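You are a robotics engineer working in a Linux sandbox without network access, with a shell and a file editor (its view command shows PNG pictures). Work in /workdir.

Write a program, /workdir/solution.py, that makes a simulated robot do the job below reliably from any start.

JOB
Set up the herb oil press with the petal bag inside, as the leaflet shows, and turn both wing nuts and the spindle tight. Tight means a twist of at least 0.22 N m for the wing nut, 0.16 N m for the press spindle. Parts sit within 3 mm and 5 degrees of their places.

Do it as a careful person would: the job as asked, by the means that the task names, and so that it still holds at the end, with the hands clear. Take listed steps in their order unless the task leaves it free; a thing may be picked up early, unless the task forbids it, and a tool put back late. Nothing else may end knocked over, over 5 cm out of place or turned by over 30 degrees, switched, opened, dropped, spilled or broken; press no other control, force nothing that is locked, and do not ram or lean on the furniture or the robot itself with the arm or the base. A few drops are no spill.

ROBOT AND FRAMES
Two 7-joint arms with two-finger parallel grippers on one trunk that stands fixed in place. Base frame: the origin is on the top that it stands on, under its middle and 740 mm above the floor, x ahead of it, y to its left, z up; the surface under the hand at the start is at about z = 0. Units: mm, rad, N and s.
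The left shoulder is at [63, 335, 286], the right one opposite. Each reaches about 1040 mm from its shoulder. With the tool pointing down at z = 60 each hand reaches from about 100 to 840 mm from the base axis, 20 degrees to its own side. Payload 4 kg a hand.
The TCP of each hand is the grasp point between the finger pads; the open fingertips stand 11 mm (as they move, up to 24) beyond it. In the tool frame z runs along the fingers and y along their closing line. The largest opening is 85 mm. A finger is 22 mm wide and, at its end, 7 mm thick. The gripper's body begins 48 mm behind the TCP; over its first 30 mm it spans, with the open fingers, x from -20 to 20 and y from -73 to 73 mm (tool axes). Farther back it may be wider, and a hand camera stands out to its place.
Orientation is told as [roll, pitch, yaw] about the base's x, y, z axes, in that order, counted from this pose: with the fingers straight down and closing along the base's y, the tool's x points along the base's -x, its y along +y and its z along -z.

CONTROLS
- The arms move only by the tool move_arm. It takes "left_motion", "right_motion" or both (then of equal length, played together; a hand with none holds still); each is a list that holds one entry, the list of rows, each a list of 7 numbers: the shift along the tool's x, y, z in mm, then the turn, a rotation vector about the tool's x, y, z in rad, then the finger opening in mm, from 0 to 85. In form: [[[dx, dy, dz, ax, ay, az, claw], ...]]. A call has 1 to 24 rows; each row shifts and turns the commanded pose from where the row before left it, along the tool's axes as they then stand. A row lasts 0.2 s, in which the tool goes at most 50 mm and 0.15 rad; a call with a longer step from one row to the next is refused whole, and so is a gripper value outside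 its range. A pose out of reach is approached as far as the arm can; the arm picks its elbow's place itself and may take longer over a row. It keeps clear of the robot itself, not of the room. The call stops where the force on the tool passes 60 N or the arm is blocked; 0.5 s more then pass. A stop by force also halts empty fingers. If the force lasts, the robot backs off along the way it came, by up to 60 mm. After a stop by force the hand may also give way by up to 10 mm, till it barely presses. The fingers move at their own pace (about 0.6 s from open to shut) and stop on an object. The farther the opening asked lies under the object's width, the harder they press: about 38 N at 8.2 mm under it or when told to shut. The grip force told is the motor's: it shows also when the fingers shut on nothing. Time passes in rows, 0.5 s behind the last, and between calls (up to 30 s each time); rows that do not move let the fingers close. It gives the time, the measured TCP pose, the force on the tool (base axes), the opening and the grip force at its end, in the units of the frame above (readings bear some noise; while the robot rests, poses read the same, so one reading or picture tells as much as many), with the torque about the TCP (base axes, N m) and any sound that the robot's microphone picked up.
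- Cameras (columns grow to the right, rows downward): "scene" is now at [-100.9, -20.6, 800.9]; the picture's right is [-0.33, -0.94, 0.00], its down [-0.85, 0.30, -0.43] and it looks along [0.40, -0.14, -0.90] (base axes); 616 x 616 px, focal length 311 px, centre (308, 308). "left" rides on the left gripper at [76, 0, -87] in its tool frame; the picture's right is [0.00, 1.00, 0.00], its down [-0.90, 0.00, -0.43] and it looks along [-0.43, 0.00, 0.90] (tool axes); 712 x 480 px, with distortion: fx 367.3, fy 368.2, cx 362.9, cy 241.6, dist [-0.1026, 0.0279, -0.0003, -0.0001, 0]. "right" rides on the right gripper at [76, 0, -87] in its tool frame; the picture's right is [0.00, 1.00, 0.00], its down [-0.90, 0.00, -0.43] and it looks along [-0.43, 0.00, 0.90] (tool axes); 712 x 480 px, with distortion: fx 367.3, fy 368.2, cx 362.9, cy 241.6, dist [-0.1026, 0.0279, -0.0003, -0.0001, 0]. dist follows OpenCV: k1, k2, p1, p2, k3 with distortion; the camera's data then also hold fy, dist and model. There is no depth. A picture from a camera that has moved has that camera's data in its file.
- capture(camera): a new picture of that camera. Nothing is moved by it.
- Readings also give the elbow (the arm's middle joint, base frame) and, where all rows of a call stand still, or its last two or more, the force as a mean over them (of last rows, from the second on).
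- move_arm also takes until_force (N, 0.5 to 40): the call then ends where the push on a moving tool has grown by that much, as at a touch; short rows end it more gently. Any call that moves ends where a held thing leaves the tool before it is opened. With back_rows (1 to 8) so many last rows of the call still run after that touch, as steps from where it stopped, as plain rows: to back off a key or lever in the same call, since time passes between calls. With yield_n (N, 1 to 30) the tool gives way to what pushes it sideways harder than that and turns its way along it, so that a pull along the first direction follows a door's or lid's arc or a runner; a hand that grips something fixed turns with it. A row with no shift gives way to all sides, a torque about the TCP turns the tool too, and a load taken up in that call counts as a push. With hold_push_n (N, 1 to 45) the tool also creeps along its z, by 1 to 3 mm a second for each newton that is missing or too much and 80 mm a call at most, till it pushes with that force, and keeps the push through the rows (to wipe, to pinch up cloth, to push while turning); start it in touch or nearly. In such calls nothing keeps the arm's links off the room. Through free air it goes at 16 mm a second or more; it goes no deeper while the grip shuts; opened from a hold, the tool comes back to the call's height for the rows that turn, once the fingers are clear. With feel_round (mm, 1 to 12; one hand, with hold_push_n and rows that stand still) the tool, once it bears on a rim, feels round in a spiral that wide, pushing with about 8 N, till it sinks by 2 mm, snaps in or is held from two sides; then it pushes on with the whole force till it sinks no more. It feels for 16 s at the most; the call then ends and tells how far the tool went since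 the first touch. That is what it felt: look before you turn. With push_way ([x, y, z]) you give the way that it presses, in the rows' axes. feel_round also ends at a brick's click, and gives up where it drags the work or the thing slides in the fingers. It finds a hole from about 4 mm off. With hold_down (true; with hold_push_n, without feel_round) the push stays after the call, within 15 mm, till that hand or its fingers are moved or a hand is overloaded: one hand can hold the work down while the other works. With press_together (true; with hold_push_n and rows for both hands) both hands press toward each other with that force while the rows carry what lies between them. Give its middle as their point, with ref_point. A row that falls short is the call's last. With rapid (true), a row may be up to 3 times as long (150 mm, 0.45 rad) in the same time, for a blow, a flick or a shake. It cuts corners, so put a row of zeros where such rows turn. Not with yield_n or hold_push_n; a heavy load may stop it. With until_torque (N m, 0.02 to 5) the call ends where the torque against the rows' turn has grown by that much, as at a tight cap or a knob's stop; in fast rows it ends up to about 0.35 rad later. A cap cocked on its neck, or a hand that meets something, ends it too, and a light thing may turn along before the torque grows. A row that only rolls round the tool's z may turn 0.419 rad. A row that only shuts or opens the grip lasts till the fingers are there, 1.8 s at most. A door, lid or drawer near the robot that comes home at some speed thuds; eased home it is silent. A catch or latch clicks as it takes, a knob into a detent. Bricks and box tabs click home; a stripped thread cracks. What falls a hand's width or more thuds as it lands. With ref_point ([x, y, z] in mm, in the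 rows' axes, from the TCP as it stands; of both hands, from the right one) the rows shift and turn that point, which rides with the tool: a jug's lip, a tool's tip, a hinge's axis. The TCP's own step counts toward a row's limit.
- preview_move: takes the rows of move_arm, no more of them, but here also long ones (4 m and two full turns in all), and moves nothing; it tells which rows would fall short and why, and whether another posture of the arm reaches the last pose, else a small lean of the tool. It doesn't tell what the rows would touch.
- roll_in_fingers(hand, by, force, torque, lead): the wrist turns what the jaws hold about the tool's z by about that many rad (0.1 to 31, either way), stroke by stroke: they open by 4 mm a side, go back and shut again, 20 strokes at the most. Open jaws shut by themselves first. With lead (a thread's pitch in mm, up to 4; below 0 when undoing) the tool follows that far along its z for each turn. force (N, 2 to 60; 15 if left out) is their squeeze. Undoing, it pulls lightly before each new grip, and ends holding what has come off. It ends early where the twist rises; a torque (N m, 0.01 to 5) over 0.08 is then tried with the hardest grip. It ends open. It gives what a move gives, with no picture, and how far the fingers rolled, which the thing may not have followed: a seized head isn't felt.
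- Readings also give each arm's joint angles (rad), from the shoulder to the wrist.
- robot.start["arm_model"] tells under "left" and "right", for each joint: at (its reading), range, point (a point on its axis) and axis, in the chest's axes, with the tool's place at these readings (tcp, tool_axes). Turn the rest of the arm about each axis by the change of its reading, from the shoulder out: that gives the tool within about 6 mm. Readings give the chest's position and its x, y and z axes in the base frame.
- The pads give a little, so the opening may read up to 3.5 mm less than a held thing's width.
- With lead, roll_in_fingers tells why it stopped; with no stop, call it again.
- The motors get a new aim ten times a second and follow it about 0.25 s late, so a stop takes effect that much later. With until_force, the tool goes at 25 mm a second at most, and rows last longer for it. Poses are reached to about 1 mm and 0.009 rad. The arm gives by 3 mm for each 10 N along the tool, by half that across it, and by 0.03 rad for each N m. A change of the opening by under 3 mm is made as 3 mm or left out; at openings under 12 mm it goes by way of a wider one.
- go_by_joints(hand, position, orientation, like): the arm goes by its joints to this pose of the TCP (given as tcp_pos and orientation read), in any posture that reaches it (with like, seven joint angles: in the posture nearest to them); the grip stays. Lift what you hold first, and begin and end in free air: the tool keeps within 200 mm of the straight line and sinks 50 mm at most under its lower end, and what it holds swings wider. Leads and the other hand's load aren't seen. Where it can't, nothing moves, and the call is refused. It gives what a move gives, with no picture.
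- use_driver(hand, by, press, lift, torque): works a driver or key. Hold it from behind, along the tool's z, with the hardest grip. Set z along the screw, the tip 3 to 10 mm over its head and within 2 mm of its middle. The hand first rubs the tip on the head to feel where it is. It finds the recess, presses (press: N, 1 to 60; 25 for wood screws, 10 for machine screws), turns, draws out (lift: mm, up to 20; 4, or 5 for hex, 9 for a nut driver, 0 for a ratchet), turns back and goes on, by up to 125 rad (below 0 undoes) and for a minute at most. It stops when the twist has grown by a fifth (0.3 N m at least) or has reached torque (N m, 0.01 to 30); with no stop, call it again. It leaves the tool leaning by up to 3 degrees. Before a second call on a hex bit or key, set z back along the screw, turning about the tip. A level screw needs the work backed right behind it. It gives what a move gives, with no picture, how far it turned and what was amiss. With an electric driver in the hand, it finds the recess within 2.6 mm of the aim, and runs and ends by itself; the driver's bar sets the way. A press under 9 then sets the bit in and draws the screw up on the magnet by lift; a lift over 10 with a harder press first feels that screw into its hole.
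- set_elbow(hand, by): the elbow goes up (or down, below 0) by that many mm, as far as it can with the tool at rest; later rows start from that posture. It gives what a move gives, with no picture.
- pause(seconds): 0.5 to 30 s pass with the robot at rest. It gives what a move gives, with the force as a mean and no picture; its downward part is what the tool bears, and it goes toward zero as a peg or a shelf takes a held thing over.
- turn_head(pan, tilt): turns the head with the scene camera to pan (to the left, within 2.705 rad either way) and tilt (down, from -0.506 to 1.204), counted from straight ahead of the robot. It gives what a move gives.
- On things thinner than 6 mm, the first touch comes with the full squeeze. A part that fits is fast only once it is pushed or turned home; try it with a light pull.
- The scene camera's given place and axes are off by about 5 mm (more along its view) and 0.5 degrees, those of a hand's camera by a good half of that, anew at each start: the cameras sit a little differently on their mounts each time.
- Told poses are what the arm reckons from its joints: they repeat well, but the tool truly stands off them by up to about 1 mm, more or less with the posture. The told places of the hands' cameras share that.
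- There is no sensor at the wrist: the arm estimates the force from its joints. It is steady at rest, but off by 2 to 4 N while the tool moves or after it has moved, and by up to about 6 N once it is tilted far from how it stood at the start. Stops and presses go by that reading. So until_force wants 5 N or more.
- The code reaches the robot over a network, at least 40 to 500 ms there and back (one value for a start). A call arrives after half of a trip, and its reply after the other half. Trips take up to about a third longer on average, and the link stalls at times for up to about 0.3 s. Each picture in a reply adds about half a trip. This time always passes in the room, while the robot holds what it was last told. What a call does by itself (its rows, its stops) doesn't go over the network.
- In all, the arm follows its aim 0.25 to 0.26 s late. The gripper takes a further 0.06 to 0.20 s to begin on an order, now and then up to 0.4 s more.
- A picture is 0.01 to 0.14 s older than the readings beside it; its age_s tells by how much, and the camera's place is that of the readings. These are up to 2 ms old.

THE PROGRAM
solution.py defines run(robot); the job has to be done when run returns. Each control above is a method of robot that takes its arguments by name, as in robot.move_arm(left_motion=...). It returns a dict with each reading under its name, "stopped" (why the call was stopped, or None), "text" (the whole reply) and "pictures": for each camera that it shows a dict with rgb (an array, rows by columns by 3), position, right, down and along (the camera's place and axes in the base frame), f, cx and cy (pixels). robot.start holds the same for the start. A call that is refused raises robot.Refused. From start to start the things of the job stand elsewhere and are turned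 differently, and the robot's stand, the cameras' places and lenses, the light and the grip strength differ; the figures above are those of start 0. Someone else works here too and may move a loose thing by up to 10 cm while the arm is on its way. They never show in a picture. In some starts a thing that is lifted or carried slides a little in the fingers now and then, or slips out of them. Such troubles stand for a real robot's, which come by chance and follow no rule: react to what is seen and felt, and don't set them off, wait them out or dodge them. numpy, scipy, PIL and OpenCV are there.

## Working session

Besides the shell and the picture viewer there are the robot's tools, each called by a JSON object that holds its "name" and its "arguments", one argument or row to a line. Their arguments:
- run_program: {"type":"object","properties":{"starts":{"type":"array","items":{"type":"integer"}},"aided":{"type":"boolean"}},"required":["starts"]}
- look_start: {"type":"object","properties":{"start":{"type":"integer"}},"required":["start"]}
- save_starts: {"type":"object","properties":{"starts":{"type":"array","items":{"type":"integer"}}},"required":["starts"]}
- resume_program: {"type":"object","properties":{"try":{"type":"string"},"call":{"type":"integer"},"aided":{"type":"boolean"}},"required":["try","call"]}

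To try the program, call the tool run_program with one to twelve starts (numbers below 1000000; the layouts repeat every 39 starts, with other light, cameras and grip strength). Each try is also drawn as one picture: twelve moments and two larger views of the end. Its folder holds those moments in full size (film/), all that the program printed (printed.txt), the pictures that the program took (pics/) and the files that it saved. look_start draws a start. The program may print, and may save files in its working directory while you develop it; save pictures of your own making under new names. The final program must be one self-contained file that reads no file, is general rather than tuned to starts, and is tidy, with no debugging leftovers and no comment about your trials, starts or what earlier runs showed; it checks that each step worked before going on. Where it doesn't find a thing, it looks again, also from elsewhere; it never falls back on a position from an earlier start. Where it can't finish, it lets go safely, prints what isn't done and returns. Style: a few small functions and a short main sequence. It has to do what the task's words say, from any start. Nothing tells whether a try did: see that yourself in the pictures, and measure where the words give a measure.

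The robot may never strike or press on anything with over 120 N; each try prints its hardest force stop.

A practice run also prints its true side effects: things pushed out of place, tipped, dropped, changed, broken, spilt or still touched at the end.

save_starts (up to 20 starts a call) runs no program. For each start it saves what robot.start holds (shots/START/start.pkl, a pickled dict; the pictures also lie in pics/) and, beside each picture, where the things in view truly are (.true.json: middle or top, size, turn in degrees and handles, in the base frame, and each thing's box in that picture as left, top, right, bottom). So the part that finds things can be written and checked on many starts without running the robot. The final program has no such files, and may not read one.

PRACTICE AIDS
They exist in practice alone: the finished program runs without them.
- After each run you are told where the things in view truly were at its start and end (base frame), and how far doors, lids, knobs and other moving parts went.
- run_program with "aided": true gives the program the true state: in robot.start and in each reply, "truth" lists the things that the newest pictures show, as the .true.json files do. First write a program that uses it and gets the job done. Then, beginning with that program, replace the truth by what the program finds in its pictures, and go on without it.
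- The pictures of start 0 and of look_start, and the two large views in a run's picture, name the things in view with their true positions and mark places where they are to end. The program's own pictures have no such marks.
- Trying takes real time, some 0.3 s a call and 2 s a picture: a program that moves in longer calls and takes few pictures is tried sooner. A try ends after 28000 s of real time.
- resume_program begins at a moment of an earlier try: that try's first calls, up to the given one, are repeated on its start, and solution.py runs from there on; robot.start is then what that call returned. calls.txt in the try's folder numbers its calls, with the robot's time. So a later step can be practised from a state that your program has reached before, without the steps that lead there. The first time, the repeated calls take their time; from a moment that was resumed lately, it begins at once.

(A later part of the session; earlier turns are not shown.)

```bash
cd /workdir && cat src/02_arm.py src/03_vision.py
```

```text
# ---------------------------------------------------------------- the arms

UPPER_ARM, FOREARM, HAND_LENGTH = 420.8, 314.3, 309.5
DOWN = pose(turn=np.pi * Y)
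JOINT_LIMITS = np.array([(-2.2, 2.2), (-1.2, 1.6), (0.35, 2.47), (-1.5, 1.5), (0.3, 1.92), (-2.85, 2.85)])
WIDE_OPEN = 85


def line(a, b, step=45.0, turn_step=0.14):
    """Poses along the straight way from a to b, without a."""
    turn = rotation(inverse(a) @ b)
    count = int(max(1, np.ceil(apart(a, b) / step), np.ceil(np.linalg.norm(turn) / turn_step)))
    return [pose(a[:3, 3] + share * (b[:3, 3] - a[:3, 3]), a[:3, :3] @ pose(turn=share * turn)[:3, :3])
            for share in np.arange(1, count + 1) / count]


class Arm:
    """One arm.  It is planned for as a six-joint arm whose elbow stays up."""

    def __init__(self, robot, name):
        self.robot, self.name = robot, name
        self.shoulder = np.add(robot.start["chest position"], robot.start["arm_model"][name]["point"][1])
        self.side = np.sign(self.shoulder[1])
        self.reading = robot.start
        self.opening = WIDE_OPEN

    def read(self, what):
        return np.array(self.reading[f"{self.name}_{what}"], float)

    @property
    def tool(self):
        return pose(self.read("tcp_pos"), Rotation.from_euler("xyz", self.read("orientation")).as_matrix()) @ DOWN

    def joints(self, tools):
        """Swing, shoulder, elbow and three wrist angles for tool poses."""
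        wrist = tools[..., :3, 3] - HAND_LENGTH * tools[..., :3, 2] - self.shoulder
        swing = np.arctan2(wrist[..., 1], wrist[..., 0])
        elbow = np.arccos(np.clip(((wrist ** 2).sum(-1) - UPPER_ARM ** 2 - FOREARM ** 2)
                                  / (2 * UPPER_ARM * FOREARM), -1, 1))
        shoulder = (np.arctan2(np.hypot(wrist[..., 0], wrist[..., 1]), wrist[..., 2])
                    - np.arctan2(FOREARM * np.sin(elbow), UPPER_ARM + FOREARM * np.cos(elbow)))
        forearm = Rotation.from_euler("ZY", np.c_[swing.ravel(), (shoulder + elbow).ravel()]).inv().as_matrix()
        rest = forearm.reshape(swing.shape + (3, 3)) @ tools[..., :3, :3] * (-1, -1, 1)
        return np.stack([swing, shoulder, elbow, np.arctan2(rest[..., 1, 2], rest[..., 0, 2]),
                         np.arccos(np.clip(rest[..., 2, 2], -1, 1)), np.arctan2(rest[..., 2, 1], -rest[..., 2, 0])], -1)

    def present_joints(self):
        """The joints of the present pose, with the roll on the side of its range where the wrist truly is."""
        joints = self.joints(self.tool)
        joints[5] += 2 * np.pi * np.round((self.side * self.read("joint angles")[6] - joints[5]) / (2 * np.pi))
        return joints

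    def reaches(self, tools):
        joints = self.joints(tools)
        return ((joints > JOINT_LIMITS[:, 0]) & (joints < JOINT_LIMITS[:, 1])).all(-1)

    def links(self, joints):
        """The elbow's and the wrist's place."""
        def along(angle):
            return np.stack([np.sin(angle) * np.cos(joints[..., 0]), np.sin(angle) * np.sin(joints[..., 0]),
                             np.cos(angle)], -1)
        elbow = self.shoulder + UPPER_ARM * along(joints[..., 1])
        return elbow, elbow + FOREARM * along(joints[..., 1] + joints[..., 2])

    def tool_at(self, joints):
        turn = (Rotation.from_euler("ZY", (joints[0], joints[1] + joints[2]))
                * Rotation.from_euler("ZYZ", joints[3:] + (0, 0, np.pi))).as_matrix()
        return pose(self.links(joints)[1] + HAND_LENGTH * turn[:, 2], turn)

    def swing(self, start, end):
        """Poses along the way on which all joints turn evenly, in steps that fit a row."""
        fine = np.array([self.tool_at(start + share * (end - start)) for share in np.linspace(0, 1, 21)])
        steps = inverse(fine[:-1]) @ fine[1:]
        rows = np.maximum(np.linalg.norm(steps[:, :3, 3], axis=1) / 45, np.linalg.norm(rotation(steps), axis=1) / 0.135)
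        rows = np.r_[0, np.cumsum(rows + 1e-9)]
        shares = np.interp(np.linspace(0, rows[-1], int(rows[-1]) + 2)[1:], rows, np.linspace(0, 1, 21))
        return [self.tool_at(start + share * (end - start)) for share in shares]

    def rows(self, tools):
        tools = np.array([self.tool, *tools])
        steps = inverse(tools[:-1]) @ tools[1:]
        return np.c_[steps[:, :3, 3], rotation(steps), np.full(len(steps), self.opening)].tolist()

    def call(self, control, **arguments):
        self.reading = getattr(self.robot, control)(**arguments)
        return self.reading["stopped"]

    def move(self, tools, **how):
        """Takes the tool through these poses; gives the reason if that was cut short."""
        for first in range(0, len(tools), 24):
            stopped = self.call("move_arm", **{f"{self.name}_motion": [self.rows(tools[first:first + 24])]}, **how)
            if stopped:
                return stopped
        return None

    def follow(self, tools):
        """Moves through free air."""
        stopped = self.move(tools)
        if stopped or apart(self.tool, tools[-1]) > 12:
            raise Trouble(f"the {self.name} arm did not get through: {stopped or 'it fell short'}")

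    def straight(self, goal, step=30.0):
        self.follow(line(self.tool, goal, step))

    def settle(self, goal, tip=(0, 0, 0)):
        """Brings a point of the tool as near to its place at a goal as the arm can; it moves in whole millimetres."""
        self.straight(goal, 15)
        for _ in range(2):
            off = (moved(goal, [tip]) - moved(self.tool, [tip]))[0]
            if np.abs(off * (1, 1, 0.7)).max() > 0.6:
                self.follow([pose(np.round(off)) @ self.tool])

    def grip(self, opening):
        self.opening = float(np.clip(opening, 0, WIDE_OPEN))
        self.move([self.tool])
        return float(self.read("opening"))

    def would_follow(self, tools):
        reply = self.robot.preview_move(**{f"{self.name}_motion": [self.rows(tools)]})
        return f"{self.name} hand would fall short" not in reply

    def raise_elbow(self):
        """Brings the elbow back up if it has wandered to a side."""
        off = np.linalg.norm(self.links(self.joints(self.tool))[0] - self.read("elbow"))
        if off > 60:
            self.call("set_elbow", hand=self.name, by=float(off))


# ---------------------------------------------------------------- pictures

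EDGE_BINS = 8


def hand_model(tool, opening):
    """What of a hand hides things from its camera."""
    tip, y = fingertip(opening), opening / 2
    sides = [prism for side in (-1, 1) for prism in (block(26, 16, tip - 45, tip + 1.5, y=side * (y + 7)),
                                                     block(42, 70, -100, tip - 36, y=side * (y + 32)))]
    return Thing("hand", tool, [*sides, block(44, 90, -100, -46)])


class View:
    """A picture without distortion, and where it was taken from."""

    def __init__(self, picture, mount=None, hand=None):
        axes = Rotation.from_matrix(np.c_[picture["right"], picture["down"], picture["along"]]).as_matrix()
        self.told, self.mount, self.hand = pose(picture["position"], axes), pose() if mount is None else mount, hand
        self.focal = np.array([picture["f"], picture.get("fy", picture["f"])])
        self.centre = np.array([picture["cx"], picture["cy"]]) - 0.5
        lens = np.c_[np.r_[np.diag(self.focal), [[0, 0]]], [*self.centre, 1]]
        self.rgb = cv2.undistort(np.float32(picture["rgb"]), lens, np.array(picture.get("dist", [0] * 5), float))
        self.smooth = cv2.GaussianBlur(self.rgb, (0, 0), 0.8)
        self.size = np.array(self.rgb.shape[1::-1])

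    @property
    def pose(self):
        return self.told @ self.mount

    @property
    def eye(self):
        return self.pose[:3, 3]

    def project(self, points):
        local = (points - self.eye) @ self.pose[:3, :3]
        return local[..., :2] / np.maximum(local[..., 2:], 1) * self.focal + self.centre

    def slopes(self, points):
        """How the pixels of points change as the points move: 2 x 3 numbers for each."""
        return np.stack([self.project(points + 0.5 * axis) - self.project(points - 0.5 * axis) for axis in (X, Y, Z)], -1)

    def shows(self, points, things=()):
        """Which points are in the picture and not behind the hand or one of the things."""
        pixels = self.project(points)
        shown = ((pixels > 4) & (pixels < self.size - 5)).all(-1)
        for thing in [*things, *filter(None, [self.hand])]:
            shown[shown] = ~thing.hides(points[shown], self.eye)
        return shown

    def sample(self, image, pixels):
        flat = np.float32(pixels).reshape(-1, pixels.shape[-2], 2)
        values = cv2.remap(image, flat, None, cv2.INTER_LINEAR, borderMode=cv2.BORDER_REPLICATE)
        return values.reshape(pixels.shape[:-1] + image.shape[2:])

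    @cached_property
    def edginess(self):
        """For each direction across an edge, how sure it is (0 to 1) that a pixel lies on such an edge."""
        dx, dy = (cv2.Scharr(self.smooth, -1, *order) / 32 for order in ((1, 0), (0, 1)))
        xx, yy, xy = (dx * dx).mean(2), (dy * dy).mean(2), (dx * dy).mean(2)
        strength = np.sqrt(xx + yy) / (cv2.blur(self.smooth.mean(2), (5, 5)) + 40)
        strength = np.maximum(strength - 0.6 * cv2.blur(strength, (7, 7)), 0)
        sure = strength ** 2 / (strength ** 2 + 0.016 ** 2)
        across = np.arctan2(2 * xy, xx - yy)
        return np.array([sure * np.exp(2.5 * (np.cos(across - angle) - 1))
                         for angle in np.arange(EDGE_BINS, dtype=np.float32) * np.float32(2 * np.pi / EDGE_BINS)])


def seen_edges(thing, frames, view, others=()):
    """For each frame: the middles of the thing's edge pieces, their normals in the picture, and their weights.

    A weight is the piece's visible length in pixels; a crease between two visible faces counts for less.
    """
    eyes, lines, creased = moved(inverse(frames), [view.eye]), [], []
    for prism in thing.prisms:
        lines.append(prism.edges(eyes[:, 0]))
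        creased.append(prism.distance(lines[-1].mean(2) + unit(lines[-1].mean(2) - eyes)) < -0.01)
    lines = np.concatenate(lines, 1)
    middles, ends = lines.mean(2), [view.project(moved(frames, lines[:, :, end])) for end in (0, 1)]
    points = moved(frames, middles)
    shown = ~np.any([prism.hides(middles, eyes) for prism in thing.prisms], 0)
    shown[shown] = view.shows(points[shown], others)
    along = ends[1] - ends[0]
    return points, unit(along[..., ::-1] * (1, -1)), np.linalg.norm(along, axis=-1) * shown * np.where(np.hstack(creased), 0.2, 1)


def edge_bins(normals):
    return np.round(np.arctan2(normals[..., 1], normals[..., 0]) * EDGE_BINS / np.pi).astype(int) % EDGE_BINS


def edge_support(thing, frames, shifts, views, others, slack):
    """For each frame and shift, the share of the visible edges' length that has an edge within `slack` mm."""
    found, length = np.zeros((len(frames), len(shifts))), np.full((len(frames), 1), 1e-6)
    middle = moved(frames, [thing.centre]).mean((0, 1))
    for view in views:
        points, normals, weights = seen_edges(thing, frames, view, others)
        if not weights.any():
            continue
        keep = np.argsort(-weights, axis=1)[:, :(weights > 0).sum(1).max()]
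        pixels, bins, weights = (values[np.arange(len(frames))[:, None], keep] for values in
                                 (np.clip(view.project(points), 0, view.size - 1), edge_bins(normals), weights))
        slopes = view.slopes(middle)
        steps, scale = np.round(shifts @ slopes.T).astype(int), np.linalg.norm(slopes, 2)
        reach, pad = int(np.clip(round(slack * scale), 1, 6)), np.abs(steps).max() + 1
        low, high = pixels.min((0, 1)).astype(int), pixels.max((0, 1)).astype(int) + 2 * pad + 1
        window = np.pad(view.edginess[:, max(low[1] - pad, 0):high[1] - pad, max(low[0] - pad, 0):high[0] - pad],
                        [(0, 0), *((max(pad - low[i], 0), pad + 1) for i in (1, 0))])
        window = np.array([cv2.blur(cv2.dilate(layer, np.ones((2 * reach + 1,) * 2, np.uint8)), (3, 3)) for layer in window])
        columns, rows = np.moveaxis(np.round(pixels).astype(int) - low + pad, -1, 0)
        index = (bins * window.shape[1] + rows) * window.shape[2] + columns
        values = window.ravel()[index[:, None] + (steps @ (1, window.shape[2]))[:, None]]
        found += (values @ np.float32(weights)[..., None])[..., 0] / scale
        length += weights.sum(1, keepdims=True) / scale
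    return found / length


def edge_offsets(view, pixels, normals, reach):
    """How far along their normals from pixels the picture's nearest clear edge lies, and how clear it is."""
    offsets = np.arange(-reach - 1.5, reach + 1.6, 0.5)
    colours = view.sample(view.smooth, pixels[:, None] + offsets[:, None] * normals[:, None])
    contrast = np.linalg.norm(colours[:, 2:] - colours[:, :-2], axis=-1)
    before, here, after, offsets = contrast[:, :-2], contrast[:, 1:-1], contrast[:, 2:], offsets[2:-2]
    sure = here / (here + 0.05 * (colours.mean((1, 2))[:, None] + 40))
    merit = np.where((here >= before) & (here > after), sure ** 3 * np.exp(-1.5 * (offsets / reach) ** 2), 0)
    best = np.arange(len(pixels)), merit.argmax(1)
    between = 0.25 * (after - before)[best] / np.maximum((2 * here - before - after)[best], 1e-6)
    return offsets[best[1]] + np.clip(between, -0.25, 0.25), sure[best] ** 3 * (merit[best] > 0)


FREE, FLAT = np.eye(6), np.eye(6)[[0, 1, 5]]


def refine(thing, frame, views, others=(), freedom=FREE, reaches=(4, 3, 3, 2, 2, 1.5)):
    """Moves a frame till the model's edges lie on the pictures'; `freedom` has the twists about its middle that are allowed."""
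    for reach in reaches:
        middle, rows, offsets, weights = moved(frame, [thing.centre])[0], [], [], []
        for view in views:
            points, normals, lengths = (values[0] for values in seen_edges(thing, frame[None], view, others))
            points, normals, lengths = points[lengths > 0], normals[lengths > 0], lengths[lengths > 0]
            if len(points):
                pulls = (normals[:, None] @ view.slopes(points))[:, 0]
                offset, sure = edge_offsets(view, view.project(points), normals, reach)
                rows.append(np.c_[pulls, np.cross(points - middle, pulls) / 20] @ freedom.T)
                offsets.append(offset)
                weights.append(sure * lengths)
        if not rows:
            break
        rows, offsets, weights, step = np.vstack(rows), np.hstack(offsets), np.hstack(weights), np.zeros(len(freedom))
        for scale in (reach, reach / 2, reach / 3):
            weighted = rows.T * (weights / (1 + ((offsets - rows @ step) / scale) ** 2) ** 2)
            step = np.linalg.solve(weighted @ rows + 0.3 * np.eye(len(freedom)), weighted @ offsets)
        twist = step @ freedom
        frame = pose(middle + twist[:3], twist[3:] / 20) @ pose(-middle) @ frame
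    return frame


def grid(*axes):
    return np.stack(np.meshgrid(*axes, indexing="ij"), -1).reshape(-1, len(axes))


def best_frames(thing, frames, shifts, views, others, slack, count):
    """The frames that fit the pictures best, each at its best shift."""
    support = edge_support(thing, frames, shifts, views, others, slack)
    return [pose(shifts[support[i].argmax()]) @ frames[i] for i in np.argsort(-support.max(1))[:count]]


def support_of(thing, frame, views, others=()):
    return edge_support(thing, frame[None], np.zeros((1, 3)), views, others, 0)[0, 0]


def best_fit(thing, frames, views, others=(), freedom=FREE):
    """Of frames that are nearly right, the one that fits best once refined, and its support."""
    fits = [refine(thing, frame, views, others, freedom) for frame in frames]
    supports = [support_of(thing, frame, views, others) for frame in fits]
    return fits[np.argmax(supports)], max(supports)


def calibrate(views, base):
    """Finds how a hand's camera truly sits on its mount, and where the base is, from views of it all round."""
    marks, steps = base.corners[[0, 1, 2, 3, -1, -56 * 3 - 1]], np.arange(-24, 25, 3)
    for _ in range(2):
        starts = np.array([base.pose @ pose(z * Z, yaw * Z) for z in (-8, 0, 8) for yaw in (-0.05, 0, 0.05)])
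        fits = [(view, *best_fit(base, best_frames(base, starts, grid(steps, steps, [0]), [view], (), 1.5, 3), [view]))
                for view in views]
        seen = [(view.told, inverse(view.pose) @ frame) for view, frame, support in fits if support > 0.72]
        if len(seen) < 3:
            return False

        def unpacked(x):
            return pose(x[:3], x[3:6] / 100), base.pose @ pose((*x[6:8], 0), x[8] / 100 * Z)

        def misses(x):
            mount, frame = unpacked(x)
            apart_by = [moved(told @ mount @ local, marks) - moved(frame, marks) for told, local in seen]
            return np.r_[np.ravel(apart_by), 0.05 * x[:3], 0.5 * x[3:6]]

        result = least_squares(misses, np.zeros(9), loss="soft_l1")
        views[0].mount[:], base.pose = unpacked(result.x)
        if len(seen) == len(views) and np.abs(result.fun[:-6]).max() < 2:
            break
    return np.abs(result.fun[:-6]).max() < 3


LEANING, LYING = [(0.33, 0)], [(1.2, 0), (1.57, 0)]
ATTITUDES = {                                           # how things come to rest: tilt, and spin about their own axis
    "base": [(0, 0)], "board": [(0, 0)], "leaflet": [(0, 0)],
    "dish": [(0, 0), *LEANING, (np.pi, 0)],
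    "cylinder": [(0, 0), *LEANING, *LYING],
    "bag": [(0, 0), *LEANING, *LYING],
    "piston": [(0, 0), *LEANING, (1.6, 0), (1.95, 0)],
    "sleeve": [(0, 0), *LYING],
    "crossbar": [(0, 0), (0.15, 0), (0.3, 0), (0.35, np.pi / 2), (1.57, np.pi / 2)],
    "nut": [(0, 0), (np.pi, 0), *((tilt, np.pi / 2 + roll) for tilt in (1.2, 1.57, 1.9) for roll in (-0.3, 0.3))],
    "spindle": [(0, 0), (1.15, 0.52), (1.33, 0.52), (1.33, 0), (1.55, 0.52), (np.pi, 0)],
}


def search(kind, spot, views, others, span=15):
    """The thing of this kind that fits the pictures best about a spot on the table, and its support."""
    thing, steps, found = Thing(kind, pose()), np.linspace(-span, span, 11), []
    shifts = grid(steps, steps, (0, BOARD_TOP, 17)[:2 + (kind == "crossbar")])
    marked = np.vstack([prism.corners for prism in thing.prisms if prism.colour]).mean(0)
    for tilt, spin in ATTITUDES[kind]:
        count = 1 if np.sin(tilt) < 0.01 and all(prism.round for prism in thing.prisms) else int(np.clip(thing.radius, 24, 72))
        turns = Rotation.from_euler("ZYZ", grid(np.arange(count) * 2 * np.pi / count, [tilt], [spin])).as_matrix()
        frames = np.array([pose((*(spot[:2] - (turn @ marked)[:2]), -(thing.corners @ turn[2]).min()), turn) for turn in turns])
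        support = edge_support(thing, frames, shifts, views, others, 1.8)
        found += [(support[i].max(), pose(shifts[support[i].argmax()]) @ frames[i]) for i in np.argsort(-support.max(1))[:2]]
    found.sort(key=lambda entry: -entry[0])
    thing.pose, support = best_fit(thing, [frame for _, frame in found[:6]], views, others)
    return thing, support
```

```bash
cd /workdir && cat src/04_plan.py
```

```text
# ---------------------------------------------------------------- the room, and ways through it

@dataclass
class Room:
    things: list = field(default_factory=list)
    back: float = 640.0
    right: float = -600.0
    left: float = 600.0

    def all(self, *kinds):
        return [thing for thing in self.things if thing.kind in kinds]

    def ground(self, points, margin=0.0):
        """The height of the table or board under points, with the boards grown by a margin."""
        height = np.zeros(np.shape(points)[:-1])
        for board in self.all("board"):
            local = (points - board.pose[:3, 3]) @ board.pose[:3, :3]
            height[(np.abs(local[..., :2]) < board.corners.max(0)[:2] + margin).all(-1)] = BOARD_TOP
        return height

    def gaps(self, arm, tools, spheres, without=()):
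        """For each tool pose, the gap of the spheres and the forearm to the things, and to the ground."""
        elbow, wrist = arm.links(arm.joints(tools))
        forearm = np.stack([wrist + share * (elbow - wrist) for share in (0.15, 0.35, 0.6, 1)], -2)
        points = np.concatenate([moved(tools, spheres[:, :3]), forearm], -2)
        radii = np.r_[spheres[:, 3], [48] * 4]
        things = [thing for thing in self.things if thing.kind != "board" and thing not in without]
        walls = np.minimum(self.back - points[..., 0], np.minimum(points[..., 1] - self.right, self.left - points[..., 1]))
        gap = (np.minimum(distance(things, points, 75.0), walls) - radii).min(-1)
        return np.minimum(gap, 25), (points[..., 2] - radii - self.ground(points, 3)).min(-1)

    def way(self, arm, goal, load=None):
        """Poses from the arm's tool to a goal: directly, or by the lowest detour upward that is clear."""
        spheres, without = hand_spheres(arm.opening), ()
        if load:
            carried = moved(inverse(load.grasp), load.thing.corners)
            spheres, without = np.r_[spheres, np.c_[carried, np.ones(len(carried))]], (load.thing,)
        ends = np.array([arm.tool, goal])
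        wanted = min(20, np.min(self.gaps(arm, ends, spheres, without)) - 1.5)
        for margin, height in product((20, 10, 3), range(int(ends[:, 2, 3].min()) - 1, 480, 30)):
            start, end = (raised(tool, max(0, height - tool[2, 3])) for tool in ends)
            first = arm.joints(start)
            first[5] += 2 * np.pi * np.round((arm.present_joints()[5] - first[5]) / (2 * np.pi))
            across = arm.swing(first, arm.joints(end))
            tools = line(ends[0], start)[:99 * (apart(ends[0], start) > 0)] + across + line(end, goal)[:99 * (apart(end, goal) > 0)]
            fine = np.array([step for a, b in zip([arm.tool] + tools, tools) for step in line(a, b, 9, 0.05)])
            gaps = np.minimum(*self.gaps(arm, fine, spheres, without))
            from_ends = np.linalg.norm(fine[:, None, :3, 3] - ends[:, :3, 3], axis=-1).min(1)
            if (gaps >= np.minimum(margin, wanted + 0.15 * from_ends)).all():
                return tools
        raise Trouble(f"the {arm.name} arm has no clear way")


# ---------------------------------------------------------------- grasps

@dataclass
class Hold:
    """Where the pads may take a part: how wide it is there, and between which heights on its axis."""
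    width: float
    low: float
    high: float
    bearings: tuple = ()      # the closing line's angles about the axis; any angle if there are none
    aside: float = 0.0        # how far from the axis the pads meet, along the closing line
    along: float = 0.0        # the same across the closing line
    squeeze: float = 10.0     # how far under the width the fingers are told to go
    steepest: float = 0.55    # the largest angle of the tool to the axis with which the part is fitted


ACROSS = (np.pi / 2, -np.pi / 2)
HOLDS = {
    "dish": [Hold(4.5, 9, 26, aside=42.8, steepest=0.3)],
    "cylinder": [Hold(58, 30, 64)],
    "bag": [Hold(46, 21, 33, squeeze=5, steepest=0.3)],
    "piston": [Hold(20, 16, 46)],
    "sleeve": [Hold(18, 15, 50)],
    "crossbar": [Hold(30, 1, 14, ACROSS, along=along, steepest=0.3) for along in (0, -30, 30)],
    "nut": [Hold(18, 2, 12, ACROSS, steepest=0), Hold(42, 9, 20, (0, np.pi), steepest=-1)],
    "spindle": [Hold(41, 64, 82, tuple(np.pi / 6 + np.arange(6) * np.pi / 3), steepest=0),
                Hold(46, 64, 82, steepest=-1)],
}
REVERSIBLE = ("cylinder", "bag", "sleeve", "crossbar")


@dataclass
class Load:
    """A planned or present grasp: `grasp` is the tool's pose in the thing's frame."""
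    arm: Arm
    thing: Thing
    hold: Hold
    grasp: np.ndarray
    opening: float = 0.0


def turned_over(thing):
    return thing.pose @ pose(thing.corners[:, 2].max() * Z, np.pi * X)


def grasps(thing, hold):
    """Tool poses in the thing's frame, and a cost for each that grows as the pads cover less of the hold."""
    level = np.arctan2(thing.pose[2, 0], -thing.pose[2, 1]) if lean(thing.pose) > 0.1 else 0.0
    bearings = hold.bearings or level + np.arange(24) * np.pi / 12
    if hold.steepest < 0 and lean(thing.pose) > 0.6:
        bearings = [angle for angle in (level, level + np.pi)
                    if not hold.bearings or np.cos(angle - np.array(hold.bearings)).max() > 0.8]
    held = np.linspace(hold.low, hold.high, 20)[:, None] * Z
    tip, tools, costs = fingertip(hold.width), [], []
    for pitch, height, depth in product(np.radians(np.arange(-90, 91, 7.5)), np.linspace(hold.low, hold.high, 5),
                                        (-2, 0, 1, 2, 4, 8)):
        tool = pose(height * Z, pitch * Y) @ DOWN @ pose((depth - tip) * Z)
        local = moved(inverse(tool), held)
        covered = ((np.abs(local[:, 0]) < 10) & (local[:, 2] < tip - 1) & (local[:, 2] > tip - 34)).mean()
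        length = covered * (hold.high - hold.low)
        if length >= 6:
            tools.append(pose((hold.along, hold.aside, 0)) @ tool)
            beyond = max(0, tip - local[0, 2] - 2)
            costs.append(4 * (1 - min(length, 18) / min(hold.high - hold.low, 18)) + abs(depth - 4) / 50 + beyond / 4)
    turns = np.array([pose(turn=(bearing - np.pi / 2) * Z) for bearing in bearings]).reshape(-1, 1, 4, 4)
    return (turns @ np.array(tools)).reshape(-1, 4, 4), np.tile(costs, len(turns))


def crowding(gap):
    """The cost of a narrow gap."""
    return np.where(gap < 1.5, np.inf, 8 * np.clip(1 - gap / 10, 0, 1) ** 2)


def effort(arm, tools, joints):
    """The cost of turning the arm from these joints to tool poses; infinite where it does not reach."""
    turns = np.abs(arm.joints(tools) - joints) @ (1, 0.3, 0.3, 0.3, 0.3, 0.4)
    return np.where(arm.reaches(tools) & (tools[..., 2, 2] < -0.3), turns + 3 * lean(tools) ** 2, np.inf)


def backed(tools, by):
    return tools @ pose(-by * Z)


def pick_options(room, arms, thing, direct):
    """Grasps that an arm can take the thing with, as (cost, load), the best first."""
    options = []
    for arm, hold, frame in product(arms, HOLDS[thing.kind], (thing.pose, turned_over(thing))[:1 + (thing.kind in REVERSIBLE)]):
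        seen = Thing(thing.kind, frame)
        local, costs = grasps(seen, hold)
        tools, steep = frame @ local, np.arccos(np.clip(-local[:, 2, 2], -1, 1))
        costs = costs + effort(arm, tools, arm.present_joints()) + 3 * steep ** 2 + abs(hold.along) / 20
        usable = np.isfinite(costs) & (steep <= (hold.steepest + 1e-3 if direct else 1.6)) & arm.reaches(backed(tools, 45))
        shut = hand_spheres(hold.width)
        tips = moved(tools, shut[shut[:, 3] == 0, :3])
        floor = (tips[..., 2] - room.ground(tips, 3)).min(-1)
        costs = costs + np.clip(2 - floor, 0, 2) * (0.5 if thing.kind != "nut" else 0)
        order = [i for i in np.argsort(costs) if usable[i] and floor[i] > 0][:150]
        for gap in (16, 8):
            opening = min(WIDE_OPEN, hold.width + gap)
            spheres = hand_spheres(opening)
            sweep = np.array([backed(tools[order], by) for by in (0, 8, 18, 30, 45)])
            clear, above = room.gaps(arm, sweep, spheres, (thing,)) if order else (np.zeros((1, 0)),) * 2
            own = (seen.distance(moved(sweep, spheres[:, :3]), 50.0) - spheres[:, 3]).min((0, 2)) if order else []
            total = costs[order] + crowding(clear.min(0)) + crowding(2.5 * np.array(own)) + (gap < 16) + np.where(above.min(0) > 0, 0, np.inf)
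            options += [(cost, Load(arm, thing, hold, inverse(thing.pose) @ frame @ local[i], opening))
                        for cost, i in zip(total, order) if np.isfinite(cost)]
    return sorted(options, key=lambda option: option[0])


def right_side_up(load):
    """The load with its thing's frame turned over, if the hand holds it by what counted as its foot."""
    if load.thing.kind in REVERSIBLE and moved(load.grasp, [-100 * Z])[0, 2] < load.thing.corners[:, 2].max() / 2:
        flip = inverse(load.thing.pose) @ turned_over(load.thing)
        load.thing.pose, load.grasp = load.thing.pose @ flip, inverse(flip) @ load.grasp
    return load


def best_place(room, load, places, costs, rise):
    """Of poses for the held thing, the one that the arm brings it to best, and its cost."""
    arm, tools = load.arm, places @ load.grasp
    costs = costs + effort(arm, tools, arm.joints(load.thing.pose @ load.grasp))
    order = [i for i in np.argsort(costs) if np.isfinite(costs[i]) and arm.reaches(raised(tools[i], rise))][:80]
    if not order:
        return None, np.inf
    sweep = np.array([raised(tools[order], by) for by in np.linspace(0, rise, 5)])
    shut, opened = (room.gaps(arm, sweep, hand_spheres(load.hold.width + gap), (load.thing,)) for gap in (0, 10))
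    total = costs[order] + crowding(np.min([*shut, *opened], axis=(0, 1)))
    return places[order[np.argmin(total)]], total.min()
```

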